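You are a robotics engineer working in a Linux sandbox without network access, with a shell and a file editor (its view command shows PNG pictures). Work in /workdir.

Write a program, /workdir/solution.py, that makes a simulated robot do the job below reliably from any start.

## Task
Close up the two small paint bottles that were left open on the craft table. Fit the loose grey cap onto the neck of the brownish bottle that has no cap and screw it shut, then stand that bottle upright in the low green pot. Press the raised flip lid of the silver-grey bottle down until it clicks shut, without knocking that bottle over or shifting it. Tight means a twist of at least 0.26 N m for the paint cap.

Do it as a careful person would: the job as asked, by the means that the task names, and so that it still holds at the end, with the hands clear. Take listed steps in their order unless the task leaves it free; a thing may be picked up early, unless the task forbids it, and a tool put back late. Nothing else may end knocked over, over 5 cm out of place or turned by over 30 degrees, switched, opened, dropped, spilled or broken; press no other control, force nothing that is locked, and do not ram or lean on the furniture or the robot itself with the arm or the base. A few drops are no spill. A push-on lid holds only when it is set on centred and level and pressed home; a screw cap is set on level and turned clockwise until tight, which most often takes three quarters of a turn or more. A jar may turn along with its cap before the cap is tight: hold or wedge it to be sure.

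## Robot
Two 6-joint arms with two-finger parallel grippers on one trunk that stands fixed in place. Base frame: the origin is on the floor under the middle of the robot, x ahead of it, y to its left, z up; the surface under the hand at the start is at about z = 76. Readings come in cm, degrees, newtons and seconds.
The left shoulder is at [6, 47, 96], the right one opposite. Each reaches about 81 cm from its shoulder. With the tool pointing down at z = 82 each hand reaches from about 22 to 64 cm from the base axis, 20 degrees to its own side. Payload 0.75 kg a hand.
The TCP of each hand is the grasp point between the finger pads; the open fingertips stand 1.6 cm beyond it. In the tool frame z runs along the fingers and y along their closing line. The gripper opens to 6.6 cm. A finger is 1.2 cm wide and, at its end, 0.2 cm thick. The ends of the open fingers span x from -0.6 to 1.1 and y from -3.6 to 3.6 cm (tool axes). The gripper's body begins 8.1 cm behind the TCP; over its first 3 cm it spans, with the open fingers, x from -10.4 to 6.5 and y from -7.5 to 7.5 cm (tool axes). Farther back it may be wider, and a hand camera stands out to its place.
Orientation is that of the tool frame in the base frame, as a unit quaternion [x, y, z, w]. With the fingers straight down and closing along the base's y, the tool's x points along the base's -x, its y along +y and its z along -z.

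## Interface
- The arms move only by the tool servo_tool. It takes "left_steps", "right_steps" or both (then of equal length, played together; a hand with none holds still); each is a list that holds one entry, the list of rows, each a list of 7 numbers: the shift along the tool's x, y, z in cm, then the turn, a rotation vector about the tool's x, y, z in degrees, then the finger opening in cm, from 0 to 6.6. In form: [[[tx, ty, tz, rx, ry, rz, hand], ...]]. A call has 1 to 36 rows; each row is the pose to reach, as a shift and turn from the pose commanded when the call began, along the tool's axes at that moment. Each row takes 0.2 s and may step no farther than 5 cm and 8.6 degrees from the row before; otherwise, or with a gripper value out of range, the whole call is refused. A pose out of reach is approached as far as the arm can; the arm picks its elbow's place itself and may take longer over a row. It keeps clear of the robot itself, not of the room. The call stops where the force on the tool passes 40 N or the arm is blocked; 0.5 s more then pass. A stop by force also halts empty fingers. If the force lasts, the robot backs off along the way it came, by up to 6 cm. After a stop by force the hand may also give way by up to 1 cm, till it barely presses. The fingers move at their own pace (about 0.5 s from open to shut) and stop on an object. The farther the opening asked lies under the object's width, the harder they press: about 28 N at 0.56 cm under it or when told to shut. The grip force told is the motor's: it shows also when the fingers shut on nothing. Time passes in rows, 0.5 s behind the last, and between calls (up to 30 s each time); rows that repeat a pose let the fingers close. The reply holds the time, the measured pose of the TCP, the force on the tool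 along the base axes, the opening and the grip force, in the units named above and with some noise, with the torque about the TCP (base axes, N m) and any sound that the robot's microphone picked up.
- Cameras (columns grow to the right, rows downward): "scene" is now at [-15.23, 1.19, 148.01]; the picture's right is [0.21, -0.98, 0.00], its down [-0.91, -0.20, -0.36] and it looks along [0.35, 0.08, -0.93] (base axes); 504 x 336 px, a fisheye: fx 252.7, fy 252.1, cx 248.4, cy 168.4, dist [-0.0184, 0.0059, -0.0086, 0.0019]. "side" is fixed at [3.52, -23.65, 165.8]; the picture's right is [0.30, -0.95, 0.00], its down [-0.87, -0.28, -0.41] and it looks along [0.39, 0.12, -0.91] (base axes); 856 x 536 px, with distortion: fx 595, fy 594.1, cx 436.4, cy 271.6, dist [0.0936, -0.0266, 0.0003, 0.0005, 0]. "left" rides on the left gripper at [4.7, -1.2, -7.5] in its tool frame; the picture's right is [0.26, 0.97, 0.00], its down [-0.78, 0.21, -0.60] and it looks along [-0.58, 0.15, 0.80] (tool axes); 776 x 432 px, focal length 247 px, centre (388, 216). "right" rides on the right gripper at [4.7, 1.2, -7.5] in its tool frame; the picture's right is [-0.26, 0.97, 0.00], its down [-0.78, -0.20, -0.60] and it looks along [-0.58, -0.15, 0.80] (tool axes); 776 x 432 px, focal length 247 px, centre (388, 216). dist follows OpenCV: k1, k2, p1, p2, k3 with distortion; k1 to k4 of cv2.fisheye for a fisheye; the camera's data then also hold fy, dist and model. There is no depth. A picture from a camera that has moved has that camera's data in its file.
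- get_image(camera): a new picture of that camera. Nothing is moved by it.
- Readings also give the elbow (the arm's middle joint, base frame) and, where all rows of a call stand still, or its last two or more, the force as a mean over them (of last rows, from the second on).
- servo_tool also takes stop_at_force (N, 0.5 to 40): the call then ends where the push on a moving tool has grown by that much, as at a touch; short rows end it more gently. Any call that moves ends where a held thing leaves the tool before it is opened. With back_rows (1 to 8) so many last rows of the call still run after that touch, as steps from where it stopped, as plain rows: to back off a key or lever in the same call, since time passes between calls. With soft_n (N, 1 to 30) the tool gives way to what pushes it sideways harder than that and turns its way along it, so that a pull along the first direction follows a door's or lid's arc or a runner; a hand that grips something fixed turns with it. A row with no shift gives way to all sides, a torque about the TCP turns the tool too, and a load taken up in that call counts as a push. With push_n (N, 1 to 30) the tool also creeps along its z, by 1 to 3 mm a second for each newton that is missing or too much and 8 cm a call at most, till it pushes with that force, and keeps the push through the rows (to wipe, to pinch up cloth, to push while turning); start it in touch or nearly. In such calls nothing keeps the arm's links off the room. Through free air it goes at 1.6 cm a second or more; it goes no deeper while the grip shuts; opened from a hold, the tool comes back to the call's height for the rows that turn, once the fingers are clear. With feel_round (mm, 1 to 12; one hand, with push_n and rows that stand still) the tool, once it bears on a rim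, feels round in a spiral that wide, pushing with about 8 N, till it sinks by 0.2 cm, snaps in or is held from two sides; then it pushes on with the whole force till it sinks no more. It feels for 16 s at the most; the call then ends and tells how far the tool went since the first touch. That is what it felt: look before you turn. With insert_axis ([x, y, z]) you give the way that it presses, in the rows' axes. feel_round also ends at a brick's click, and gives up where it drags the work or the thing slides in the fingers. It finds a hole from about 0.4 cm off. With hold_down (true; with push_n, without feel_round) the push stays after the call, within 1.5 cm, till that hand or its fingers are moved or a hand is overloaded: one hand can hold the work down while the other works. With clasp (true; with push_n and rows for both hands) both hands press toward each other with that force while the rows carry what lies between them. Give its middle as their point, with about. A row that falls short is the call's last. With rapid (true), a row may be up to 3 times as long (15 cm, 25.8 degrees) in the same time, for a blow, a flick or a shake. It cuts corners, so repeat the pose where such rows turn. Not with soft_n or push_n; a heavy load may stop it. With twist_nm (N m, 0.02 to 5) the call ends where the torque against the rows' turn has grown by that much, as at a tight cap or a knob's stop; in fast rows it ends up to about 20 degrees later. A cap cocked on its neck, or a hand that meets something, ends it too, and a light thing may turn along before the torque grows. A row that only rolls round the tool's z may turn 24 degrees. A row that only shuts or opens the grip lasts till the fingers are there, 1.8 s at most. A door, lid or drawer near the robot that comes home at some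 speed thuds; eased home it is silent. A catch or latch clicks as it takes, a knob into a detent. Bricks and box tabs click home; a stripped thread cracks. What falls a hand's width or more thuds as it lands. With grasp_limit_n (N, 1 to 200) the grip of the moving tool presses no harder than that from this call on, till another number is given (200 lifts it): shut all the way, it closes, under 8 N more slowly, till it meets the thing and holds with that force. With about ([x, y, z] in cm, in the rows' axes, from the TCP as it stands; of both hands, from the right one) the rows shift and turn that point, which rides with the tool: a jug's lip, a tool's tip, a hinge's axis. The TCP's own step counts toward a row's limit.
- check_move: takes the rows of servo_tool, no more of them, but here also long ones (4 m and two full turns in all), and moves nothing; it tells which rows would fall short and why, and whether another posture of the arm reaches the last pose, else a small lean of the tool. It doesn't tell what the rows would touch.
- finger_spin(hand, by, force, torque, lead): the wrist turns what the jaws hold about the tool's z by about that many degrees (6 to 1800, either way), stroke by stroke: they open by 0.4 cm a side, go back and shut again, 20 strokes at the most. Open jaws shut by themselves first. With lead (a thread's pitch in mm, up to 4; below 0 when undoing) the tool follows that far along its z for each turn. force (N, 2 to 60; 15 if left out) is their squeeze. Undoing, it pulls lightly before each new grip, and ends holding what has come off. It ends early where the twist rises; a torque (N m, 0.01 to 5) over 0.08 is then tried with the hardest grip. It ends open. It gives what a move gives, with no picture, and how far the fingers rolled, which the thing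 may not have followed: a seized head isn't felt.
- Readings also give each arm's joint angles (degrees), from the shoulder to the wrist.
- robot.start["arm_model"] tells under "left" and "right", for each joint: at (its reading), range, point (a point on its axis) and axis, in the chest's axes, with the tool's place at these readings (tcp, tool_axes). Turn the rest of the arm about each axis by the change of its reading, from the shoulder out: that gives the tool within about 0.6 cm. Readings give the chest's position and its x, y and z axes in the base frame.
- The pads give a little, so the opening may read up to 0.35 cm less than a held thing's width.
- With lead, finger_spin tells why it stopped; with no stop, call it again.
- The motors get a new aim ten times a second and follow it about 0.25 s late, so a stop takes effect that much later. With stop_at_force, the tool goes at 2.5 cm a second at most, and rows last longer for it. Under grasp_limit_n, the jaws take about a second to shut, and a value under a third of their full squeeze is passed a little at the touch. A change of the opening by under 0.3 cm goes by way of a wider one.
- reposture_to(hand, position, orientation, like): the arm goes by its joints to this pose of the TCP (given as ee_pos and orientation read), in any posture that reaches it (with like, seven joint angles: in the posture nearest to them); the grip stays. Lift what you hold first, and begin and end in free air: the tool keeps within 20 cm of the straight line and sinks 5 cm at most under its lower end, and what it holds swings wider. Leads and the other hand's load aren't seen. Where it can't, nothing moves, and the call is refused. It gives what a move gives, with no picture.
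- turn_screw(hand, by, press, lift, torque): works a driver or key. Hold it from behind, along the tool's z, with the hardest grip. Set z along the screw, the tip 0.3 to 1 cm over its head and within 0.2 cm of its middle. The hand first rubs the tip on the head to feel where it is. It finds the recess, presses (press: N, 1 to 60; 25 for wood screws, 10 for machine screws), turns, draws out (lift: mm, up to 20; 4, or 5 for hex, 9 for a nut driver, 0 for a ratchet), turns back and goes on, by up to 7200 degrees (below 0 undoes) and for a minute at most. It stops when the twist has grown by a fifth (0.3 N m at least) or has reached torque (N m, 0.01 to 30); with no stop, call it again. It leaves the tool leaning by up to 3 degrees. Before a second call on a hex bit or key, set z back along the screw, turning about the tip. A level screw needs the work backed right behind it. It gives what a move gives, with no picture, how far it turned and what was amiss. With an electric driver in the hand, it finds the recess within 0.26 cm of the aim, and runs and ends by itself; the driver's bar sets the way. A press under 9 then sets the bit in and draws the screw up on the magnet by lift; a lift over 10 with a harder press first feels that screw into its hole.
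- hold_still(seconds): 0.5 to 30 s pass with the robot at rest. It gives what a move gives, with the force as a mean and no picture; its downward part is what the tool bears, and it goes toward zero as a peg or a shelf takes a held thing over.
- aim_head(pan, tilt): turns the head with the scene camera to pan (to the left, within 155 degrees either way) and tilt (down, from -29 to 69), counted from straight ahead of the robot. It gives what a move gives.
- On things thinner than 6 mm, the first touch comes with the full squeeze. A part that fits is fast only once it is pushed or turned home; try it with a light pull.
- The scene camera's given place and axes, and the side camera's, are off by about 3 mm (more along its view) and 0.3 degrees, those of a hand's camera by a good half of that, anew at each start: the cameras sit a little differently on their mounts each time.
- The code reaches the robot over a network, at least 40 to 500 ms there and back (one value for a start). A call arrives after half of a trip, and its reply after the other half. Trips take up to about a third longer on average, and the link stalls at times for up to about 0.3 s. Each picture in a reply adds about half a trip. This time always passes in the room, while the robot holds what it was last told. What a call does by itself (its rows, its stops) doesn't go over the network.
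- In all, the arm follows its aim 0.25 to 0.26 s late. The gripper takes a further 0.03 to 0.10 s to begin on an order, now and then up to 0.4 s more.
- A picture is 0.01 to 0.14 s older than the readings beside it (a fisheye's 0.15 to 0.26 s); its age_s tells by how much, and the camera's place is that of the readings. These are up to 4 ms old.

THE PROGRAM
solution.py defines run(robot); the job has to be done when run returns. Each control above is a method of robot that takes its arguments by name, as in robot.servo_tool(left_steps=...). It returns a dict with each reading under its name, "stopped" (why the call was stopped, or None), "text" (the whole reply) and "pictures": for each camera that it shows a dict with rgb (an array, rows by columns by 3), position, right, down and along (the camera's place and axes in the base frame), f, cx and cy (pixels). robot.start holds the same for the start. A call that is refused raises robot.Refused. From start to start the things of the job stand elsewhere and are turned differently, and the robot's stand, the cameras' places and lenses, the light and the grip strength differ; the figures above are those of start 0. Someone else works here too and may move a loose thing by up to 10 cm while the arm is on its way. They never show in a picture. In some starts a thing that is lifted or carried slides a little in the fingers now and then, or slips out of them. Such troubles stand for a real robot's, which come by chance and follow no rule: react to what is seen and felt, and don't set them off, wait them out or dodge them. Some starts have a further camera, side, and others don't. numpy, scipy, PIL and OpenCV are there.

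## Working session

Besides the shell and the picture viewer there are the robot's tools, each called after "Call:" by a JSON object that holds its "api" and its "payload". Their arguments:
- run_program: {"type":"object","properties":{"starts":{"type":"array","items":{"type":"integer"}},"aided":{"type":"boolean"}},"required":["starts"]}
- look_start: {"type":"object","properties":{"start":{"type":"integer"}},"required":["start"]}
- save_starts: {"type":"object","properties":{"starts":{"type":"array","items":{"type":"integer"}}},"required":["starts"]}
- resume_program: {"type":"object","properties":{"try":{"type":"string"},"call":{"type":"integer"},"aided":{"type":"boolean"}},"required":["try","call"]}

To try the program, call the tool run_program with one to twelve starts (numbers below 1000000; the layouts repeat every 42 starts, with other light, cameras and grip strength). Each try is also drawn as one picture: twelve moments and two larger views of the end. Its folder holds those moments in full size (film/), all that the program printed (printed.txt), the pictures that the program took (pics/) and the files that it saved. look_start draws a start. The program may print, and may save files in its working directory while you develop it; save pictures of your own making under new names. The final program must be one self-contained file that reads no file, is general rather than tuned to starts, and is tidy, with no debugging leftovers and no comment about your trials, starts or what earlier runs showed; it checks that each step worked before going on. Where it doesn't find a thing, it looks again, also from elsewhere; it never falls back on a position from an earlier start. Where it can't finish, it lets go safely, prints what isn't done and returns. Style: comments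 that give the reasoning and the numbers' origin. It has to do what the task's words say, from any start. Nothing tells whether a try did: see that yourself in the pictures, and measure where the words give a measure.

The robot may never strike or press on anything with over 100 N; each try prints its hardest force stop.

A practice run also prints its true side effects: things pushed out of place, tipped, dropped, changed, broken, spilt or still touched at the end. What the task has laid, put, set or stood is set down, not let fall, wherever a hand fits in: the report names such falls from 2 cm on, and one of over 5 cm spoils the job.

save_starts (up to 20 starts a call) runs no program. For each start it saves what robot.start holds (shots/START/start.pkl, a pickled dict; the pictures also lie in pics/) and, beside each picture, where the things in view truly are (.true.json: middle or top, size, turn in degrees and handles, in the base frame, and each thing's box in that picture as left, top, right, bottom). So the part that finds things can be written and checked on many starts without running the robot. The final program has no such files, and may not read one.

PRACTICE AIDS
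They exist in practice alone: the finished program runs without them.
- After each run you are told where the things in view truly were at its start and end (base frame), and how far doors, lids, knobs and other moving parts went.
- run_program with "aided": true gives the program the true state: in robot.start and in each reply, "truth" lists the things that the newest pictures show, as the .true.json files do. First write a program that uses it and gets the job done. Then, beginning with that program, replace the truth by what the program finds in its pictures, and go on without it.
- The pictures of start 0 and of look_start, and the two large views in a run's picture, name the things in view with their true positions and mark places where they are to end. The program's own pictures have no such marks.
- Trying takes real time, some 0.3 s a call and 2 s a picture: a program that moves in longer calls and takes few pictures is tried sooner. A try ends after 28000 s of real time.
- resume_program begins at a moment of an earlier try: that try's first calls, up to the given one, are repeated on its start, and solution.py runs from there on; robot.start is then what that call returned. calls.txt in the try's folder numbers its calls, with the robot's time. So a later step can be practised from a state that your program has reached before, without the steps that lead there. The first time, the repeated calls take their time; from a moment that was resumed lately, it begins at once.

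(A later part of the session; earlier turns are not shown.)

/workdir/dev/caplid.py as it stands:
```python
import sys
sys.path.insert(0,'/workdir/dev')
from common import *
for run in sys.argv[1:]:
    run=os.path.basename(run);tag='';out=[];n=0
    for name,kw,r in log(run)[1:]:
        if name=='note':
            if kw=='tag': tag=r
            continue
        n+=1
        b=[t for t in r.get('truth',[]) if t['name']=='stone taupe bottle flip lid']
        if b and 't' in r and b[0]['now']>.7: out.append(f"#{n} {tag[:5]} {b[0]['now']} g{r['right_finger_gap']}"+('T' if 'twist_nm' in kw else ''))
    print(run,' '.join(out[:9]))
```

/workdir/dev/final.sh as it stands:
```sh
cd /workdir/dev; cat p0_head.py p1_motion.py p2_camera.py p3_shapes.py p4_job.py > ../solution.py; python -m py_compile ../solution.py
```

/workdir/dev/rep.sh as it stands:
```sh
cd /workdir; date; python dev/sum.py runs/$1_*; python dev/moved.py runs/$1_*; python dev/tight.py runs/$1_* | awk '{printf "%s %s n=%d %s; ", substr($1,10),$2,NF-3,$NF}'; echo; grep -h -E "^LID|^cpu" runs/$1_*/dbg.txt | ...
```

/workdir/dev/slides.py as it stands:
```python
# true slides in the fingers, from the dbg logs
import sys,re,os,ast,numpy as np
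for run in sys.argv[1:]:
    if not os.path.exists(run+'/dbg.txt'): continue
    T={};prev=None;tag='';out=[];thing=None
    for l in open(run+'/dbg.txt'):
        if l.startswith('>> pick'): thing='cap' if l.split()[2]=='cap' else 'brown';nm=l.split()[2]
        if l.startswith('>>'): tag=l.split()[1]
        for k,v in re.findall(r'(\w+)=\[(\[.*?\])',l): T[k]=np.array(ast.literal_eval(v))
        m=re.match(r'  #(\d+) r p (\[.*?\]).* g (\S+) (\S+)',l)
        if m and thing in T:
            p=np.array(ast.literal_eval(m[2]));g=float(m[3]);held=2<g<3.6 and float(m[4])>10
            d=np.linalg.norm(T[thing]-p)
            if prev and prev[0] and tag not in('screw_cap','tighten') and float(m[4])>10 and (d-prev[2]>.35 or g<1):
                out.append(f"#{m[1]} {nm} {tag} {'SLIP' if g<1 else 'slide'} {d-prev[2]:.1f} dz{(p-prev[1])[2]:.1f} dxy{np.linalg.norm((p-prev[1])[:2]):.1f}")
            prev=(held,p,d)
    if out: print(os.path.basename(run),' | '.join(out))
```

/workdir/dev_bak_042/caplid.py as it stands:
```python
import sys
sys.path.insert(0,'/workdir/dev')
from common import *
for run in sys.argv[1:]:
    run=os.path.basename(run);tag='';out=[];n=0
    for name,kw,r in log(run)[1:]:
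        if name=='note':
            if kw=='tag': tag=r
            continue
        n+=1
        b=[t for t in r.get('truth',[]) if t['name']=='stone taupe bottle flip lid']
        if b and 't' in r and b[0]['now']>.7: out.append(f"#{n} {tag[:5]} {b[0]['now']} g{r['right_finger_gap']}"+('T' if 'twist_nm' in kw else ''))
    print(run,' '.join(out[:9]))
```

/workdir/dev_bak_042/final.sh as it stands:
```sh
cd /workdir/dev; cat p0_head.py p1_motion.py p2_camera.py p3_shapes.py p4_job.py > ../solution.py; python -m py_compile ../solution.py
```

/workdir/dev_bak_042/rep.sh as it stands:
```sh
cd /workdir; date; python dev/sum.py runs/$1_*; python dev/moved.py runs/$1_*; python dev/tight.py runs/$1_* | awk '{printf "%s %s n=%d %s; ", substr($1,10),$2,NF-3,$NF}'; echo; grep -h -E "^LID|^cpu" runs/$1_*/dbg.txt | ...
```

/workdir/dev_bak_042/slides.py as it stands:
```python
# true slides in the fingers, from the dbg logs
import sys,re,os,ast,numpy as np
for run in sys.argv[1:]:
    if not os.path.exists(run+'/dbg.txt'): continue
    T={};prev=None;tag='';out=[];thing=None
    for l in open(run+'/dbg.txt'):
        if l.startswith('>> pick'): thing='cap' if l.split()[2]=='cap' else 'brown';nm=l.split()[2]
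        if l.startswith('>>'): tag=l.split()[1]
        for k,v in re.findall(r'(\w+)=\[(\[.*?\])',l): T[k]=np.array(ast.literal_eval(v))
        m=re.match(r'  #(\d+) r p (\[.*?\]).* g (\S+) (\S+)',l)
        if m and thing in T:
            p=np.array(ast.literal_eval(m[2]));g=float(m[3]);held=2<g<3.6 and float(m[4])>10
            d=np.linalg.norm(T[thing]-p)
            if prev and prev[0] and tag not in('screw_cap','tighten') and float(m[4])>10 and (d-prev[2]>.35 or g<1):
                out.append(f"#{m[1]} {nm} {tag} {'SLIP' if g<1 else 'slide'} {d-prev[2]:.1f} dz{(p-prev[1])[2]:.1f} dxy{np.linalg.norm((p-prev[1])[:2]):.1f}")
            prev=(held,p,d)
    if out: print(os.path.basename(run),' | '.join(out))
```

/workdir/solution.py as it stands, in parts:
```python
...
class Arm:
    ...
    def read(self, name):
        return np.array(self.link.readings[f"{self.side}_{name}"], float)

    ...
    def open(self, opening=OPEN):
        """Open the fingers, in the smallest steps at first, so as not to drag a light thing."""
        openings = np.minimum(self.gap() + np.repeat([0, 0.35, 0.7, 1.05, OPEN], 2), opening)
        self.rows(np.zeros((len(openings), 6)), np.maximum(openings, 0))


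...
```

Call:
{"api": "run_program", "payload": {"starts": [500011,61207,731,88888,14023,299999], "aided": true}}

```text
start 500011: the program ran to its end; ended at 456 s after 213 calls; force stops 0; side effects: none; picture: runs/044_start500011/film.png
truly, at the start (base frame, cm): stone taupe paint bottle middle [45.9, -9.6, 80.7], turned 84.0 degrees; water pot top [44.8, -35.5, 76.4], turned 134.0 degrees; silver bottle flip lid middle [48.2, 3.6, 87.2], turned to 70.0 degrees (shut 0.0, open 150.0); water pot middle [44.8, -35.5, 79.2], turned 134.0 degrees; paint cap middle [47.0, 4.0, 84.9], turned 180.0 degrees; stone taupe bottle flip lid middle [47.0, -22.0, 78.0], turned to -0.0 degrees (shut 0.0, open 150.0); paint cap middle [47.0, -22.0, 76.8], turned 180.0 degrees; silver paint bottle middle [47.0, 4.0, 80.7], turned 180.0 degrees; flat paintbrush middle [57.8, -14.7, 77.2], turned 0.0 degrees; red paint dish middle [45.0, -58.0, 77.3], turned 180.0 degrees; clay heart middle [64.4, -6.6, 77.4], turned 180.0 degrees; clay flower middle [69.9, -16.9, 78.9], turned 180.0 degrees; blank canvas middle [63.0, -51.0, 76.8], turned -92.0 degrees
truly, at the end (base frame, cm): stone taupe paint bottle middle [44.7, -35.6, 81.1], turned 79.0 degrees; water pot top [44.8, -35.5, 76.4], turned 134.0 degrees; silver bottle flip lid middle [47.0, 4.0, 86.0], turned to -0.0 degrees (shut 0.0, open 150.0); stone taupe bottle flip lid middle [44.7, -35.5, 86.4], turned to -0.0 degrees (shut 0.0, open 150.0); paint cap middle [44.7, -35.6, 85.3], turned 128.0 degrees; water pot middle [44.8, -35.5, 79.2], turned 134.0 degrees; paint cap middle [47.1, 4.0, 84.9], turned -180.0 degrees; red paint dish middle [45.0, -58.0, 77.3], turned 180.0 degrees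; silver paint bottle middle [47.1, 4.0, 80.7], turned -180.0 degrees; fine paintbrush middle [33.0, -68.3, 76.4], turned -89.0 degrees; blue paint dish middle [45.0, -66.5, 77.3], turned 180.0 degrees; wide paintbrush middle [37.0, -68.3, 76.4], turned -89.0 degrees; blank canvas middle [63.0, -51.0, 76.8], turned -92.0 degrees; flat paintbrush middle [57.8, -14.7, 77.2], turned 0.0 degrees; tea biscuit middle [67.5, 23.8, 79.2], turned 177.0 degrees; tea biscuit middle [68.2, 22.2, 79.0], turned 177.0 degrees
truly, parts that move: silver bottle flip lid turns from 0 (shut) to 150 (open) degrees: 70 at the start, -0 to 70 on the way, -0 at the end; stone taupe bottle flip lid turns from 0 (shut) to 150 (open) degrees: -0 at the start, -0 to 0.3 on the way, -0 at the end; ivory bottle flip lid turns from 0 (shut) to 150 (open) degrees: -0 at the start, -0 to -0 on the way, -0 at the end; raw sienna bottle flip lid turns from 0 (shut) to 150 (open) degrees: 0 at the start, 0 to 0 on the way, 0 at the end; snow white bottle flip lid turns from 0 (shut) to 150 (open) degrees: -0 at the start, -0 to -0 on the way, -0 at the end
The cap took 360 degrees and 0.44 N m.
Done: screwing the cap on the brown bottle
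Done: standing that bottle in the green pot
Done: shutting the silver bottle's flip lid

start 61207: the program ran to its end; ended at 501 s after 244 calls; force stops 0; side effects: none; picture: runs/044_start61207/film.png
truly, at the start (base frame, cm): stone taupe paint bottle middle [45.8, -7.1, 80.7], turned -75.0 degrees; water pot top [38.1, -35.6, 76.4], turned 60.0 degrees; silver bottle flip lid middle [48.2, 3.6, 87.2], turned to 70.0 degrees (shut 0.0, open 150.0); paint cap middle [47.0, 4.0, 84.9], turned 180.0 degrees; water pot middle [38.1, -35.6, 79.2], turned 60.0 degrees; silver paint bottle middle [47.0, 4.0, 80.7], turned 180.0 degrees; stone taupe bottle flip lid middle [47.0, -22.0, 78.0], turned to -0.0 degrees (shut 0.0, open 150.0); paint cap middle [47.0, -22.0, 76.8], turned 180.0 degrees; flat paintbrush middle [57.8, -14.7, 77.2], turned 0.0 degrees; red paint dish middle [45.0, -58.0, 77.3], turned 180.0 degrees; clay heart middle [64.4, -6.6, 77.4], turned 180.0 degrees; blank canvas middle [63.0, -51.0, 76.8], turned -92.0 degrees; tea biscuit middle [67.5, 23.8, 79.2], turned 177.0 degrees; tea biscuit middle [68.2, 22.2, 79.0], turned 177.0 degrees; clay flower middle [69.9, -16.9, 78.9], turned 180.0 degrees; grape middle [69.1, 19.1, 78.5], turned 180.0 degrees
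truly, at the end (base frame, cm): stone taupe paint bottle middle [38.1, -35.6, 81.1], turned -103.0 degrees; water pot top [38.1, -35.6, 76.4], turned 60.0 degrees; silver bottle flip lid middle [47.0, 3.9, 86.0], turned to -0.0 degrees (shut 0.0, open 150.0); stone taupe bottle flip lid middle [38.1, -35.6, 86.4], turned to -0.0 degrees (shut 0.0, open 150.0); paint cap middle [38.1, -35.6, 85.3], turned 107.0 degrees; water pot middle [38.1, -35.6, 79.2], turned 60.0 degrees; red paint dish middle [45.0, -58.0, 77.3], turned 180.0 degrees; paint cap middle [47.0, 3.9, 84.9], turned 178.0 degrees; silver paint bottle middle [47.0, 3.9, 80.7], turned 178.0 degrees; fine paintbrush middle [33.0, -68.3, 76.4], turned -89.0 degrees; blue paint dish middle [45.0, -66.5, 77.3], turned 180.0 degrees; wide paintbrush middle [37.0, -68.3, 76.4], turned -89.0 degrees; blank canvas middle [63.0, -51.0, 76.8], turned -92.0 degrees; flat paintbrush middle [57.8, -14.7, 77.2], turned 0.0 degrees; tea biscuit middle [67.5, 23.8, 79.2], turned 177.0 degrees; tea biscuit middle [68.2, 22.2, 79.0], turned 177.0 degrees
truly, parts that move: silver bottle flip lid turns from 0 (shut) to 150 (open) degrees: 70 at the start, -0 to 70 on the way, -0 at the end; stone taupe bottle flip lid turns from 0 (shut) to 150 (open) degrees: -0 at the start, -0 to 0.4 on the way, -0 at the end; ivory bottle flip lid turns from 0 (shut) to 150 (open) degrees: -0 at the start, -0 to -0 on the way, -0 at the end; raw sienna bottle flip lid turns from 0 (shut) to 150 (open) degrees: 0 at the start, 0 to 0 on the way, 0 at the end; snow white bottle flip lid turns from 0 (shut) to 150 (open) degrees: -0 at the start, -0 to -0 on the way, -0 at the end
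The cap took 382 degrees and 0.46 N m.
Done: screwing the cap on the brown bottle
Done: standing that bottle in the green pot
Done: shutting the silver bottle's flip lid

start 731: the program ran to its end; ended at 466 s after 241 calls; force stops 0; side effects: none; picture: runs/044_start731/film.png
truly, at the start (base frame, cm): stone taupe paint bottle middle [46.4, -5.7, 80.7], turned 79.0 degrees; water pot top [41.0, -44.5, 76.4], turned 89.0 degrees; silver bottle flip lid middle [48.2, 3.6, 87.2], turned to 70.0 degrees (shut 0.0, open 150.0); paint cap middle [47.0, 4.0, 84.9], turned 180.0 degrees; silver paint bottle middle [47.0, 4.0, 80.7], turned 180.0 degrees; stone taupe bottle flip lid middle [47.0, -22.0, 78.0], turned to -0.0 degrees (shut 0.0, open 150.0); paint cap middle [47.0, -22.0, 76.8], turned 180.0 degrees; water pot middle [41.0, -44.5, 79.2], turned 89.0 degrees; flat paintbrush middle [57.8, -14.7, 77.2], turned 0.0 degrees
truly, at the end (base frame, cm): stone taupe paint bottle middle [41.2, -44.4, 81.1], turned 20.0 degrees; water pot top [41.0, -44.5, 76.4], turned 89.0 degrees; silver bottle flip lid middle [47.1, 4.1, 86.0], turned to -0.0 degrees (shut 0.0, open 150.0); stone taupe bottle flip lid middle [41.2, -44.4, 86.4], turned to -0.0 degrees (shut 0.0, open 150.0); paint cap middle [41.2, -44.4, 85.3], turned 79.0 degrees; water pot middle [41.0, -44.5, 79.2], turned 89.0 degrees; red paint dish middle [45.0, -58.0, 77.3], turned 180.0 degrees; paint cap middle [47.1, 4.1, 84.9], turned -180.0 degrees; silver paint bottle middle [47.1, 4.1, 80.7], turned -180.0 degrees; fine paintbrush middle [33.0, -68.3, 76.4], turned -89.0 degrees; blue paint dish middle [45.0, -66.5, 77.3], turned 180.0 degrees; wide paintbrush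 middle [37.0, -68.3, 76.4], turned -89.0 degrees; blank canvas middle [63.0, -51.0, 76.8], turned -92.0 degrees; flat paintbrush middle [57.8, -14.7, 77.2], turned 0.0 degrees; tea biscuit middle [67.5, 23.8, 79.2], turned 177.0 degrees; tea biscuit middle [68.2, 22.2, 79.0], turned 177.0 degrees
truly, parts that move: silver bottle flip lid turns from 0 (shut) to 150 (open) degrees: 70 at the start, -0 to 70 on the way, -0 at the end; stone taupe bottle flip lid turns from 0 (shut) to 150 (open) degrees: -0 at the start, -0 to 0.1 on the way, -0 at the end; ivory bottle flip lid turns from 0 (shut) to 150 (open) degrees: -0 at the start, -0 to -0 on the way, -0 at the end; raw sienna bottle flip lid turns from 0 (shut) to 150 (open) degrees: 0 at the start, 0 to 0 on the way, 0 at the end; snow white bottle flip lid turns from 0 (shut) to 150 (open) degrees: -0 at the start, -0 to -0 on the way, -0 at the end
The cap took 411 degrees and 0.44 N m.
Done: screwing the cap on the brown bottle
Done: standing that bottle in the green pot
Done: shutting the silver bottle's flip lid

start 88888: the program ran to its end; ended at 531 s after 243 calls; force stops 0; side effects: none; picture: runs/044_start88888/film.png
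truly, at the start (base frame, cm): stone taupe paint bottle middle [46.3, -2.8, 80.7], turned -122.0 degrees; water pot top [35.2, -24.6, 76.4], turned 57.0 degrees; silver bottle flip lid middle [48.2, 8.6, 87.2], turned to 70.0 degrees (shut 0.0, open 150.0); paint cap middle [47.0, 9.0, 84.9], turned 180.0 degrees; silver paint bottle middle [47.0, 9.0, 80.7], turned 180.0 degrees; water pot middle [35.2, -24.6, 79.2], turned 57.0 degrees; stone taupe bottle flip lid middle [47.0, -17.0, 78.0], turned to -0.0 degrees (shut 0.0, open 150.0); paint cap middle [47.0, -17.0, 76.8], turned 180.0 degrees; flat paintbrush middle [57.8, -9.7, 77.2], turned 0.0 degrees; clay heart middle [64.4, -1.6, 77.4], turned 180.0 degrees; tea biscuit middle [67.5, 28.8, 79.2], turned 177.0 degrees; tea biscuit middle [68.2, 27.2, 79.0], turned 177.0 degrees; clay flower middle [69.9, -11.9, 78.9], turned 180.0 degrees; grape middle [70.4, 23.3, 79.9], turned 180.0 degrees; grape middle [71.7, 21.6, 80.7], turned 180.0 degrees; grape middle [72.5, 24.2, 82.2], turned 180.0 degrees
truly, at the end (base frame, cm): stone taupe paint bottle middle [35.2, -24.6, 81.1], turned -151.0 degrees; water pot top [35.2, -24.6, 76.4], turned 57.0 degrees; silver bottle flip lid middle [47.0, 8.9, 86.0], turned to -0.0 degrees (shut 0.0, open 150.0); stone taupe bottle flip lid middle [35.2, -24.6, 86.4], turned to -0.0 degrees (shut 0.0, open 150.0); paint cap middle [35.2, -24.6, 85.3], turned 102.0 degrees; water pot middle [35.2, -24.6, 79.2], turned 57.0 degrees; paint cap middle [47.0, 8.9, 84.9], turned 180.0 degrees; red paint dish middle [45.0, -53.0, 77.3], turned 180.0 degrees; silver paint bottle middle [47.0, 8.9, 80.7], turned 180.0 degrees; fine paintbrush middle [33.0, -63.3, 76.4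], turned -89.0 degrees; blue paint dish middle [45.0, -61.5, 77.3], turned 180.0 degrees; wide paintbrush middle [37.0, -63.3, 76.4], turned -89.0 degrees; blank canvas middle [63.0, -46.0, 76.8], turned -92.0 degrees; yellow paint dish middle [45.0, -70.0, 77.3], turned 180.0 degrees; tea biscuit middle [68.2, 27.2, 79.0], turned 177.0 degrees; flat paintbrush middle [57.8, -9.7, 77.2], turned 0.0 degrees
truly, parts that move: silver bottle flip lid turns from 0 (shut) to 150 (open) degrees: 70 at the start, -0 to 70 on the way, -0 at the end; stone taupe bottle flip lid turns from 0 (shut) to 150 (open) degrees: -0 at the start, -0 to 0.5 on the way, -0 at the end; ivory bottle flip lid turns from 0 (shut) to 150 (open) degrees: -0 at the start, -0 to -0 on the way, -0 at the end; raw sienna bottle flip lid turns from 0 (shut) to 150 (open) degrees: 0 at the start, 0 to 0 on the way, 0 at the end; snow white bottle flip lid turns from 0 (shut) to 150 (open) degrees: -0 at the start, -0 to -0 on the way, -0 at the end
The cap took 385 degrees and 0.43 N m.
Done: screwing the cap on the brown bottle
Done: standing that bottle in the green pot
Done: shutting the silver bottle's flip lid

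start 14023: the program ran to its end; ended at 450 s after 217 calls; force stops 0; side effects: none; picture: runs/044_start14023/film.png
truly, at the start (base frame, cm): stone taupe paint bottle middle [48.8, -7.7, 80.7], turned -14.0 degrees; water pot top [40.8, -30.8, 76.4], turned -33.0 degrees; silver bottle flip lid middle [53.2, 3.6, 87.2], turned to 70.0 degrees (shut 0.0, open 150.0); paint cap middle [52.0, 4.0, 84.9], turned 180.0 degrees; silver paint bottle middle [52.0, 4.0, 80.7], turned 180.0 degrees; water pot middle [40.8, -30.8, 79.2], turned -33.0 degrees; stone taupe bottle flip lid middle [52.0, -22.0, 78.0], turned to -0.0 degrees (shut 0.0, open 150.0); paint cap middle [52.0, -22.0, 76.8], turned 180.0 degrees; flat paintbrush middle [62.8, -14.7, 77.2], turned 0.0 degrees; clay heart middle [69.4, -6.6, 77.4], turned 180.0 degrees; right table drawer middle [47.9, -29.0, 65.3], slid to 0.0 (shut 0.0, open 33.0)
truly, at the end (base frame, cm): stone taupe paint bottle middle [40.8, -30.8, 81.1], turned -14.0 degrees; water pot top [40.8, -30.8, 76.4], turned -33.0 degrees; silver bottle flip lid middle [52.0, 4.0, 86.0], turned to -0.0 degrees (shut 0.0, open 150.0); stone taupe bottle flip lid middle [40.8, -30.8, 86.4], turned to -0.0 degrees (shut 0.0, open 150.0); paint cap middle [40.8, -30.8, 85.3], turned 137.0 degrees; water pot middle [40.8, -30.8, 79.2], turned -33.0 degrees; paint cap middle [52.0, 4.0, 84.9], turned 180.0 degrees; red paint dish middle [50.0, -58.0, 77.3], turned 180.0 degrees; silver paint bottle middle [52.0, 4.0, 80.7], turned 180.0 degrees; right table drawer middle [47.9, -29.0, 65.3], slid to 0.0 (shut 0.0, open 33.0); fine paintbrush middle [38.0, -68.3, 76.4], turned -89.0 degrees; wide paintbrush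 middle [42.0, -68.3, 76.4], turned -89.0 degrees; blue paint dish middle [50.0, -66.5, 77.3], turned 180.0 degrees; left table drawer middle [48.0, 43.0, 65.3], slid to 0.0 (shut 0.0, open 33.0); blank canvas middle [68.0, -51.0, 76.8], turned -92.0 degrees; flat paintbrush middle [62.8, -14.7, 77.2], turned 0.0 degrees
truly, parts that move: silver bottle flip lid turns from 0 (shut) to 150 (open) degrees: 70 at the start, -0 to 70 on the way, -0 at the end; stone taupe bottle flip lid turns from 0 (shut) to 150 (open) degrees: -0 at the start, -0 to -0 on the way, -0 at the end; right table drawer slides from 0 (shut) to 330 (open) mm: 0 at the start, 0 to 0 on the way, 0 at the end; left table drawer slides from 0 (shut) to 330 (open) mm: 0 at the start, 0 to 0 on the way, 0 at the end; raw sienna bottle flip lid turns from 0 (shut) to 150 (open) degrees: 0 at the start, 0 to 0 on the way, 0 at the end
The cap took 352 degrees and 0.46 N m.
Done: screwing the cap on the brown bottle
Done: standing that bottle in the green pot
Done: shutting the silver bottle's flip lid

start 299999: the program ran to its end; ended at 727 s after 325 calls; force stops 0; side effects: none; picture: runs/044_start299999/film.png
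truly, at the start (base frame, cm): stone taupe paint bottle middle [47.7, -9.4, 80.7], turned -166.0 degrees; water pot top [38.5, -38.2, 76.4], turned -31.0 degrees; silver bottle flip lid middle [48.2, 3.6, 87.2], turned to 70.0 degrees (shut 0.0, open 150.0); paint cap middle [47.0, 4.0, 84.9], turned 180.0 degrees; silver paint bottle middle [47.0, 4.0, 80.7], turned 180.0 degrees; stone taupe bottle flip lid middle [47.0, -22.0, 78.0], turned to -0.0 degrees (shut 0.0, open 150.0); water pot middle [38.5, -38.2, 79.2], turned -31.0 degrees; paint cap middle [47.0, -22.0, 76.8], turned 180.0 degrees; flat paintbrush middle [57.8, -14.7, 77.2], turned 0.0 degrees; clay heart middle [64.4, -6.6, 77.4], turned 180.0 degrees; tea biscuit middle [67.5, 23.8, 79.2], turned 177.0 degrees; tea biscuit middle [68.2, 22.2, 79.0], turned 177.0 degrees; grape middle [70.4, 18.3, 79.9], turned 180.0 degrees; grape middle [71.7, 16.6, 80.7], turned 180.0 degrees; grape middle [72.5, 19.2, 82.2], turned 180.0 degrees; grape middle [71.4, 19.9, 80.6], turned 180.0 degrees
truly, at the end (base frame, cm): stone taupe paint bottle middle [38.6, -38.2, 81.1], turned 66.0 degrees; water pot top [38.5, -38.2, 76.4], turned -31.0 degrees; silver bottle flip lid middle [46.9, 3.9, 86.0], turned to -0.0 degrees (shut 0.0, open 150.0); stone taupe bottle flip lid middle [38.6, -38.2, 86.4], turned to -0.0 degrees (shut 0.0, open 150.0); paint cap middle [38.6, -38.2, 85.3], turned 9.0 degrees; water pot middle [38.5, -38.2, 79.2], turned -31.0 degrees; red paint dish middle [45.0, -58.0, 77.3], turned 180.0 degrees; paint cap middle [47.0, 3.9, 84.9], turned 180.0 degrees; silver paint bottle middle [47.0, 3.9, 80.7], turned 180.0 degrees; fine paintbrush middle [33.0, -68.3, 76.4], turned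 -89.0 degrees; blue paint dish middle [45.0, -66.5, 77.3], turned 180.0 degrees; wide paintbrush middle [37.0, -68.3, 76.4], turned -89.0 degrees; blank canvas middle [63.0, -51.0, 76.8], turned -92.0 degrees; flat paintbrush middle [57.8, -14.7, 77.2], turned 0.0 degrees; tea biscuit middle [67.5, 23.8, 79.2], turned 177.0 degrees; tea biscuit middle [68.2, 22.2, 79.0], turned 177.0 degrees
truly, parts that move: silver bottle flip lid turns from 0 (shut) to 150 (open) degrees: 70 at the start, -0 to 70 on the way, -0 at the end; stone taupe bottle flip lid turns from 0 (shut) to 150 (open) degrees: -0 at the start, -0 to 1 on the way, -0 at the end; raw sienna bottle flip lid turns from 0 (shut) to 150 (open) degrees: 0 at the start, 0 to 0 on the way, 0 at the end; golden yellow bottle flip lid turns from 0 (shut) to 150 (open) degrees: 0 at the start, 0 to 0 on the way, 0 at the end; ivory bottle flip lid turns from 0 (shut) to 150 (open) degrees: -0 at the start, -0 to -0 on the way, -0 at the end; snow white bottle flip lid turns from 0 (shut) to 150 (open) degrees: -0 at the start, -0 to -0 on the way, -0 at the end
The cap took 351 degrees and 0.40 N m.
Trouble: stopped in row 1 (right hand): the held thing left the tool; the commanded pose is now the measured one
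Done: screwing the cap on the brown bottle
Done: standing that bottle in the green pot
Done: shutting the silver bottle's flip lid
```

```bash
cd /workdir && sh dev/rep.sh 044; echo; python dev/slides.py runs/044*; python dev/caplid.py runs/044*; grep -c feel_round runs/044*/dbg.txt | tr '\n' ' '
```

```text
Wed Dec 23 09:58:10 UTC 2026
044_start14023 217 #54 brown bottle d=1.01 lean=0.36 s=0.7 | #56 brown bottle d=1.0 lean=0.25 s=0.72 | #84 cap d=0.86 lean=2.12 s=0.83 | SAY The cap took 352 degrees and 0.46 N m. | #172 capped bottle d=0.86 lean=0.39 s=0.71 | #174 capped bottle d=0.98 lean=0.8 s=0.62 | #179 capped bottle d=1.08 lean=0.48 s=0.68
044_start299999 325 #52 brown bottle d=1.08 lean=0.21 s=0.75 | #54 brown bottle d=0.93 lean=0.62 s=0.76 | #80 cap d=0.97 lean=1.98 s=0.83 | SAY The cap took 351 degrees and 0.40 N m. | #162 !! carry stopped in row 1 (right hand): the held thing left the tool; the commanded pose is now the measured o | SAY Trouble: stopped in row 1 (right hand): the held thing left the tool; the commanded pose is now the measured one | #211 capped bottle d=0.12 lean=56.96 s=0.66 | #213 capped bottle d=0.06 lean=56.95 s=0.72 | #286 capped bottle d=1.0 lean=0.32 s=0.77 | #288 capped bottle d=1.0 lean=1.12 s=0.77 | #292 capped bottle d=1.03 lean=0.77 s=0.76 | #298 capped bottle d=0.43 lean=0.69 s=0.7
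044_start500011 213 #53 brown bottle d=1.12 lean=0.41 s=0.73 | #55 brown bottle d=0.95 lean=0.4 s=0.75 | #85 cap d=0.94 lean=1.61 s=0.77 | SAY The cap took 360 degrees and 0.44 N m. | #167 capped bottle d=0.93 lean=1.03 s=0.73 | #173 capped bottle d=1.1 lean=0.67 s=0.73
044_start61207 244 #52 brown bottle d=1.03 lean=0.6 s=0.71 | #54 brown bottle d=1.57 lean=0.78 s=0.74 | #85 cap d=0.91 lean=0.59 s=0.77 | SAY The cap took 382 degrees and 0.46 N m. | #197 capped bottle d=0.93 lean=0.85 s=0.67 | #199 capped bottle d=1.0 lean=1.75 s=0.68 | #203 capped bottle d=1.06 lean=0.96 s=0.67
044_start731 241 #56 brown bottle d=1.09 lean=0.8 s=0.74 | #58 brown bottle d=1.94 lean=0.63 s=0.74 | #85 cap d=0.96 lean=1.75 s=0.81 | SAY The cap took 411 degrees and 0.44 N m. | #202 capped bottle d=0.95 lean=0.74 s=0.71 | #204 capped bottle d=1.06 lean=1.12 s=0.65 | #208 capped bottle d=1.06 lean=1.27 s=0.71 | #213 capped bottle d=0.44 lean=0.85 s=0.71
044_start88888 243 #52 brown bottle d=1.07 lean=0.86 s=0.63 | #54 brown bottle d=1.0 lean=0.1 s=0.69 | #83 cap d=0.85 lean=0.6 s=0.84 | SAY The cap took 385 degrees and 0.43 N m. | #201 capped bottle d=0.94 lean=1.61 s=0.65 | #203 capped bottle d=0.99 lean=1.21 s=0.66 | #207 capped bottle d=1.05 lean=1.3 s=0.67
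14023 (33.5, n=4 .52/352/0; 299999 (33.1, n=5 .45/352/0; 500011 (30.7, n=7 .50/352/8; 61207 (24.8, n=17 .48/354/26; 731 (22.8, n=24 .47/355/56; 88888 (30.0, n=18 .40/355/29; 
LID 342 72 LID 342 0 cpu 32.95 LID 342 66 LID 342 0 cpu 99.25 LID 342 72 LID 342 6 cpu 32.2 LID 342 72 LID 342 0 cpu 32.94 LID 342 72 LID 342 0 cpu 32.42 LID 342 72 LID 342 6 cpu 30.65 
044_start299999 #161 capped carry SLIP 11.3 dz7.1 dxy0.2 | #223 capped pick slide 0.4 dz0.0 dxy0.6 | #224 capped pick slide 0.8 dz0.8 dxy0.5
044_start61207 #53 brown carry slide 0.4 dz1.0 dxy10.9
044_start14023 
044_start299999 #295 put_d 1.0 g2.68
044_start500011 
044_start61207 
044_start731 
044_start88888 
runs/044_start14023/dbg.txt:1 runs/044_start299999/dbg.txt:1 runs/044_start500011/dbg.txt:1 runs/044_start61207/dbg.txt:1 runs/044_start731/dbg.txt:1 runs/044_start88888/dbg.txt:1 
```

```bash
cd /workdir && sh dev/final.sh && wc solution.py && grep -n "dbg\|truth\|open(" solution.py | head; python -c "import ast;ast.parse(open('solution.py').read())"; awk 'length>100' solution.py | wc -l
```

```text
 1298  8154 64284 solution.py
258:    def open(self, opening=OPEN):
835:            arm.open()
955:        self.right.open()
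1173:            self.left.open(BODY_GAP + 1)
1211:        right.open(5.5)
1287:        right.open()
0
```

```bash
cd /workdir && sed -n 1,420p solution.py
```

```text
"""Close up the two paint bottles on the craft table.

1. Both hands photograph the table. The marks that these pictures share give the errors of the
   joint readings, and the things are found by fitting their outlines to the pictures' edges.
2. The right hand stands the brown bottle where both hands reach it. The left hand holds it while
   the right one sets the cap on and turns it until the twist shows it to be tight.
3. The right hand stands the capped bottle in the green pot.
4. The left hand holds the silver bottle while the right one presses its lid until it clicks.

Each grip is aimed by fresh pictures and each step is checked by sight, feel or sound. After any
trouble the hands let go, the table is surveyed again and the step starts anew.

Lengths are in cm and angles in degrees, in the base frame unless told otherwise.
"""

from collections import namedtuple
from contextlib import suppress
from functools import cached_property

import cv2
import numpy as np
from scipy import ndimage, sparse
from scipy.spatial.transform import Rotation

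UP = np.array([0.0, 0.0, 1.0])
TABLE = 76.0        # height of the table top
OPEN = 6.6          # widest opening of a gripper
TIP = 1.6           # the fingertips stand this far beyond the TCP


class Trouble(Exception):
    """A step did not work; the text says what was seen or felt."""


# ---------------------------------------------------------------- geometry

def unit(v):
    return v / np.maximum(np.linalg.norm(v, axis=-1, keepdims=True), 1e-9)


def turn(rotvec):
    """Rotation matrix of a rotation vector in degrees."""
    return Rotation.from_rotvec(rotvec, degrees=True).as_matrix()


def rotvec(matrix):
    return Rotation.from_matrix(matrix).as_rotvec(degrees=True)


def heading(azimuth):
    return turn(UP * azimuth)[:, 0]


def azimuth_of(v):
    return np.degrees(np.arctan2(v[1], v[0]))


def wrap(angle, period=360.0):
    return (angle + period / 2) % period - period / 2


def above(point, height):
    """The point at that height over the table, plumb with the given one."""
    return np.array([point[0], point[1], TABLE + height])


def apart(a, b):
    """Distance in the table's plane."""
    return np.linalg.norm(np.asarray(a)[..., :2] - np.asarray(b)[..., :2], axis=-1)


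def tool_axes(azimuth, pitch=90.0):
    """Fingers toward the azimuth, dipped by the pitch, closing level, the camera underneath."""
    return turn(UP * azimuth) @ turn([0.0, 90.0 + pitch, 0.0])


# ---------------------------------------------------------------- the arms

class Link:
    """The robot together with its newest readings."""

    def __init__(self, robot):
        self.robot = robot
        self.readings = dict(robot.start)
        self.clicks = 0     # how many the microphone has picked up

    def call(self, control, **arguments):
        try:
            reply = getattr(self.robot, control)(**arguments)
        except self.robot.Refused as refusal:
            raise Trouble(str(refusal)) from refusal
        self.readings.update(reply)
        self.clicks += "click" in str(reply.get("heard"))
        return reply


class Arm:
    """One arm, steered by where its tool truly is."""

    JOINTS = [0, 1, 3, 4, 5, 6]     # the third of the seven listed joints is a dummy
    # Friction: a joint follows only once its command leads it by about this many degrees
    # (half the dead band between command and reading, rounded down against overshoot).
    LEAD = np.array([0.08, 0.9, 0.35, 0.1, 0.1, 0.1])

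    def __init__(self, link, side):
        self.link, self.side = link, side
        model = link.readings["arm_model"][side]
        chest = np.array(link.readings["chest position"])
        self.zero = np.array(model["at"])[self.JOINTS]
        self.limits = np.array(model["range"])[self.JOINTS]
        self.points = np.array(model["point"])[self.JOINTS] + chest
        self.axes = unit(np.array(model["axis"])[self.JOINTS])
        self.tcp = np.array(model["tcp"]) + chest
        self.tool = turn(rotvec(np.array(model["tool_axes"]).T))
        self.shoulder = self.points[1]
        self.offset = np.zeros(6)   # true joint angles less their readings
        self.mount = np.zeros(6)    # shift and turn of the camera on its mount
        self.opening = OPEN

    def read(self, name):
        return np.array(self.link.readings[f"{self.side}_{name}"], float)

    def forward(self, q):
        """Place, axes and Jacobian (cm and degrees per degree) of the tool at joint angles q."""
        rot, shift, axes, points = np.eye(3), np.zeros(3), [], []
        for axis, point, step in zip(self.axes, self.points,
                                     turn(self.axes * (q - self.zero)[:, None])):
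            axes.append(rot @ axis)
            points.append(rot @ point + shift)
            shift = shift + rot @ (point - step @ point)
            rot = rot @ step
        place = rot @ self.tcp + shift
        jacobian = np.hstack([np.radians(np.cross(axes, place - np.array(points))), axes]).T
        return place, rot @ self.tool, jacobian

    def inverse(self, place, axes, q):
        """Joint angles near q that give this pose, or None if it is out of reach."""
        for _ in range(40):
            now, now_axes, jacobian = self.forward(q)
            miss = np.r_[place - now, rotvec(axes @ now_axes.T)]
            if np.abs(miss).max() < 0.004:
                break
            step = np.linalg.solve(jacobian.T @ jacobian + 1e-4 * np.eye(6), jacobian.T @ miss)
            q = q + step / max(1.0, np.abs(step).max() / 15)
        inside = np.all((q > self.limits[:, 0]) & (q < self.limits[:, 1]))
        return q if inside and np.abs(miss).max() < 0.1 else None

    def joints(self):
        """Joint readings, sharpened by the TCP's reading, which is rounded more finely."""
        q = self.read("joint angles")[self.JOINTS]
        place, _, jacobian = self.forward(q)
        return q + np.linalg.pinv(jacobian[:3], rcond=0.05) @ (self.read("ee_pos") - place)

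    def pose(self):
        return self.forward(self.joints() + self.offset)[:2]

    def bearing(self, point):
        """Azimuth in which the arm stretches to reach the point."""
        return azimuth_of(point - self.shoulder)

    def rows(self, rows, openings=None, **options):
        """Play rows of servo_tool, by default at the present opening; returns why they stopped."""
        openings = np.broadcast_to(self.opening if openings is None else openings, len(rows))
        self.opening = openings[-1]
        steps = {f"{self.side}_steps": [np.c_[rows, openings].astype(float).tolist()]}
        return self.link.call("servo_tool", **steps, **options)["stopped"]

    def follow(self, path):
        """Run through true joint angles, each joint's command leading it across its friction.

        The lead is taken back at the end, for under a standing lead the joints creep on. With
        these last three rows, parts of 28 stay within the 36 rows of a call.
        """
        for part in np.array_split(np.array(path) - self.offset, len(path) // 28 + 1):
            q, lead, aims = self.joints(), np.zeros(6), []
            start, start_axes, _ = self.forward(q)
            for target in part:
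                lead = np.clip(lead + 8 * (target - q), -self.LEAD, self.LEAD)
                aims.append(target + lead)
                q = target
            poses = map(self.forward, aims + 2 * aims[-1:] + [q])
            stopped = self.rows([np.r_[(place - start) @ start_axes, rotvec(start_axes.T @ axes)]
                                 for place, axes, _ in poses])
            if stopped:
                raise Trouble(stopped)

    def line(self, place, axes, pace, q=None):
        """Joint angles along the straight way to a pose, pace cm or 6 degrees a row."""
        q = self.joints() + self.offset if q is None else q
        start, start_axes, _ = self.forward(q)
        swing = rotvec(axes @ start_axes.T)
        count = int(max(np.linalg.norm(place - start) / pace, np.linalg.norm(swing) / 6)) + 1
        path = []
        for part in np.arange(1, count + 1) / count:
            q = self.inverse(start + part * (place - start), turn(part * swing) @ start_axes, q)
            if q is None:
                raise Trouble(f"the {self.side} arm does not reach {np.round(place)}")
            path.append(q)
        return path

    def move(self, place, axes=None, pace=3.0, within=None):
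        """Go straight to a pose; with `within`, correct until the TCP is that close (cm)."""
        axes = self.pose()[1] if axes is None else axes
        for tried in range(5):
            self.follow(self.line(place, axes, pace))
            miss = np.linalg.norm(self.pose()[0] - place)
            if not within or miss < within:
                return
            if tried and miss > 1.0:
                self.ease_off()
                raise Trouble(f"something holds the {self.side} hand up")

    def swing(self, place, axes):
        """Go to a pose by the joints, which passes the straight wrist where no line does."""
        start, q = self.joints() + self.offset, self.posture(place, axes)
        if q is None:
            raise Trouble(f"the {self.side} arm does not reach {np.round(place)}")
        path, poses = [start], [self.forward(start)]
        # The rows stay well under the 5 cm and 8.6 degrees allowed, as the lead comes on top.
        for angles in np.linspace(start, q, 200):
            place, axes, _ = pose = self.forward(angles)
            if (np.linalg.norm(place - poses[-1][0]) > 2.5 or np.abs(angles - path[-1]).max() > 7
                    or np.linalg.norm(rotvec(axes @ poses[-1][1].T)) > 5):
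                path.append(angles)
                poses.append(pose)
        self.follow(path[1:] + [q])

    def posture(self, place, axes):
        """Joint angles for a pose with the forearm rolled least, or None if out of reach."""
        waist = self.bearing(place) * self.axes[0, 2]
        found = [self.inverse(place, axes, np.array([waist, 25, 90, 0, wrist, 0.0]))
                 for wrist in (60, -30)]
        return min((q for q in found if q is not None), key=lambda q: abs(q[3]), default=None)

    def roll_to(self, azimuth):
        """The roll that brings a downward tool to tool_axes(azimuth)."""
        return wrap(azimuth_of(-self.pose()[1][:, 0]) - azimuth)

    def roll(self, angle, pace, **options):
        """Turn about the tool's z, clockwise seen from the wrist, by pace degrees a row."""
        angles = np.linspace(0, angle, int(abs(angle) / pace) + 2)[1:]
        return self.rows([[0, 0, 0, 0, 0, a] for a in [*angles, angle, angle]], **options)

    def ease_off(self):
        """Drop the push that the soft joints have stored: a stop resets the command to the pose."""
        self.rows(np.outer(range(1, 8), [0, 0, 0.1, 0, 0, 0]), stop_at_force=0.5)

    def twist(self):
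        """The torque against a clockwise turn of a downward tool."""
        return self.read("wrist_torque")[2]

    def gap(self):
        return float(self.read("finger_gap"))

    def shut(self):
        self.rows(np.zeros((4, 6)), 0.0)

    def open(self, opening=OPEN):
        """Open the fingers, in the smallest steps at first, so as not to drag a light thing."""
        openings = np.minimum(self.gap() + np.repeat([0, 0.35, 0.7, 1.05, OPEN], 2), opening)
        self.rows(np.zeros((len(openings), 6)), np.maximum(openings, 0))


# ---------------------------------------------------------------- pictures

# A finger's cross-sections as they show in its own camera: z, half width, thickness.
FINGER = [(1.7, 0.6, 0.35), (-3.0, 1.5, 2.7), (-3.6, 2.1, 4.0), (-5.0, 2.4, 4.6), (-8.0, 2.4, 4.6)]
FAINT = 0.035       # an edge of this contrast per pixel counts half; the wood's grain has less


class View:
    """A picture and the true pose of the camera that took it."""

    def __init__(self, picture, arm=None):
        self.picture, self.arm = picture, arm
        self.rgb = np.ascontiguousarray(picture["rgb"], np.uint8)
        self.lens = [float(picture.get(key, picture["f"])) for key in ("f", "fy", "cx", "cy")]
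        self.place = self.given_place = np.array(picture["position"], float)
        self.axes = self.given_axes = turn(rotvec(
            np.array([picture["right"], picture["down"], picture["along"]]).T))
        self.free = np.zeros(self.rgb.shape[:2], np.uint8)   # where no finger hides the room
        self.free[3:-3, 3:-3] = 1
        if arm:
            self.joints = arm.joints()
            self.gap = arm.gap()
            self.correct()
            self.mask_fingers()

    def true_pose(self, offset, mount):
        """The camera's place and axes, given the errors of the joints and of its mount."""
        read, read_axes, _ = self.arm.forward(self.joints)
        place, axes, _ = self.arm.forward(self.joints + offset)
        return (place + axes @ (read_axes.T @ (self.given_place - read) + mount[:3]),
                axes @ turn(mount[3:]) @ read_axes.T @ self.given_axes)

    def correct(self, play=0.0):
        self.place, self.axes = self.true_pose(self.arm.offset + play, self.arm.mount)

    def mask_fingers(self):
        """Blank the two fingers, which are wedges from one cross-section to the next."""
        place, axes, _ = self.arm.forward(self.joints + self.arm.offset)
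        for side in (-1, 1):
            corners = np.array([[(x, side * (self.gap / 2 + y), z)
                                 for x in (-half_width, half_width) for y in (0, thickness)]
                                for z, half_width, thickness in FINGER])
            pixels = self.project(place + corners @ axes.T).astype(np.int32)
            for front, back in zip(pixels, pixels[1:]):
                cv2.fillConvexPoly(self.free, cv2.convexHull(np.r_[front, back]), 0)
        self.free = cv2.erode(self.free, np.ones((5, 5), np.uint8))

    def pixels(self, u, v):
        """Pixels (column, row) of the rays with these slopes to the right and downward."""
        fx, fy, cx, cy = self.lens
        return np.stack([fx * u + cx, fy * v + cy], axis=-1)

    def project(self, points):
        """Pixels of points in the base frame."""
        x, y, z = np.moveaxis((points - self.place) @ self.axes, -1, 0)
        return self.pixels(x / np.maximum(z, 0.1), y / np.maximum(z, 0.1))

    @cached_property
    def edge_maps(self):
        """Thin edges as (cos, sin) of twice their normal's angle, spread over 1, 2 and 3 pixels.

        On logarithms an edge is as strong in the shade as in the sun; steps of hue count
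        double, since shadows make none. The maps are kept in bytes to save memory.
        """
        logs = cv2.GaussianBlur(np.log(self.rgb + np.float32(25)), (0, 0), 0.8)
        red, green, blue = cv2.split(logs)
        image = cv2.merge([(red + green + blue) / 3, 1.5 * (red - blue), 2 * green - red - blue])
        across, down = (cv2.Sobel(image, -1, *order, scale=1 / 8) for order in ((1, 0), (0, 1)))
        squared = ((across + 1j * down) ** 2).sum(axis=2)
        step = 2e4 * np.sqrt(squared)
        thin = cv2.Canny(np.int16(step.real), np.int16(step.imag), 1, 1, L2gradient=True)
        edges = (thin > 0) * self.free * squared / (np.abs(squared) + FAINT ** 2)
        edges = np.dstack([edges.real, edges.imag, np.abs(edges)]).astype(np.float32)
        maps = {}
        for blur in (1, 2, 3):
            spread = cv2.GaussianBlur(edges, (0, 0), blur) * blur * np.sqrt(2 * np.pi)
            spread = spread / np.maximum(spread[..., 2:], 1) * [1, 1, 0]
            maps[blur] = np.uint8(np.rint(127 * (spread + 1))) * self.free[..., None]
        return maps

    def edges_at(self, pixels, blur):
        """The edge map's cos and sin at these pixels, and whether the room is in sight there."""
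        cos, sin, free = cv2.split(sample(self.edge_maps[blur], pixels) / np.float32(127))
        return cos - free, sin - free, free


def sample(image, pixels, how=cv2.INTER_LINEAR):
    """Image values at an array of pixels (rows by columns by 2); zero outside the image."""
    return cv2.remap(image, np.clip(pixels, -9, 9999).astype(np.float32), None, how)


def table_grid(x_range, y_range, step):
    x, y = np.meshgrid(np.arange(*x_range, step), np.arange(*y_range, step), indexing="ij")
    return np.stack([x, y, np.full_like(x, TABLE)], axis=-1)


# ---------------------------------------------------------------- self-calibration

def table_features(view):
    """Marks in a picture, described as seen from straight above so that all views agree."""
    grid = table_grid((22, 88), (-62, 38), 0.1)
    pixels = view.project(grid)
    plan = sample(cv2.cvtColor(view.rgb, cv2.COLOR_RGB2GRAY), pixels, cv2.INTER_CUBIC)
    mask = cv2.erode(sample(view.free, pixels, cv2.INTER_NEAREST), np.ones((15, 15), np.uint8))
    sift = cv2.SIFT_create(contrastThreshold=0.012)
    # The strongest mark of each 1.2 cm cell, so that they spread over the whole picture.
    cells = {(int(k.pt[0] / 12), int(k.pt[1] / 12)): k
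             for k in sorted(sift.detect(plan, mask), key=lambda k: k.response) if k.size < 15}
    if len(cells) < 15:
        return None
    for key in cells.values():
        key.angle = 0
    keys, descriptors = sift.compute(plan, list(cells.values()))
    # OpenCV's SIFT tells its places a quarter of a pixel too far along both axes.
    spots = np.array([(k.pt[1] - 0.25, k.pt[0] - 0.25, 0.0) for k in keys]) * 0.1 + grid[0, 0]
    return spots, (spots - view.place) @ view.axes, descriptors


def match_views(views):
    """Marks seen twice: the two views' numbers and the two rays in their cameras' axes."""
    features = [(i, f) for i, f in enumerate(map(table_features, views)) if f]
    numbers, rays = [], []
    for count, (i, (spots_i, rays_i, marks_i)) in enumerate(features):
        for j, (spots_j, rays_j, marks_j) in features[:count]:
            pairs = np.array([(best.queryIdx, best.trainIdx) for best, second
                              in cv2.BFMatcher().knnMatch(marks_i, marks_j, k=2)
                              if best.distance < 0.75 * second.distance])
            if len(pairs) < 15:
                continue
            _, good = cv2.findHomography(spots_i[pairs[:, 0], :2], spots_j[pairs[:, 1], :2],
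                                         cv2.RANSAC, 1.0)
            if good is not None and good.sum() >= 12:
                pairs = pairs[good[:, 0] > 0]
                numbers += [(i, j)] * len(pairs)
                rays += [(rays_i[a], rays_j[b]) for a, b in pairs]
    return np.array(numbers, int).reshape(-1, 2), np.array(rays).reshape(-1, 2, 3)


def ray_misses(origins, rays):
    """How far pairs of rays pass each other, in units of the 0.3 px that a mark is good for."""
    slopes = rays / rays[..., 2:]
    hits = origins + slopes * (TABLE + 0.5 - origins[..., 2:])
    noise = np.linalg.norm(hits - origins, axis=(1, 2))[:, None] * 0.3 / 247
    miss = (hits[:, 0, :2] - hits[:, 1, :2]) / noise
    spread = (slopes[:, 0, :2] - slopes[:, 1, :2]) / noise
    # Each mark takes the height that suits it best, within some 4 cm of the table.
    height = -(miss * spread).sum(1) / ((spread ** 2).sum(1) + 4.0 ** -2)
    return np.c_[miss + spread * height[:, None], height / 4.0]


def calibrate(arms, views):
    """Find the joint and mount errors that make the rays to the same marks meet.

    Returns for each arm how many pairs of rays bear the result out.
    """
    numbers, rays = match_views(views)
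    if len(numbers) < 100:
```

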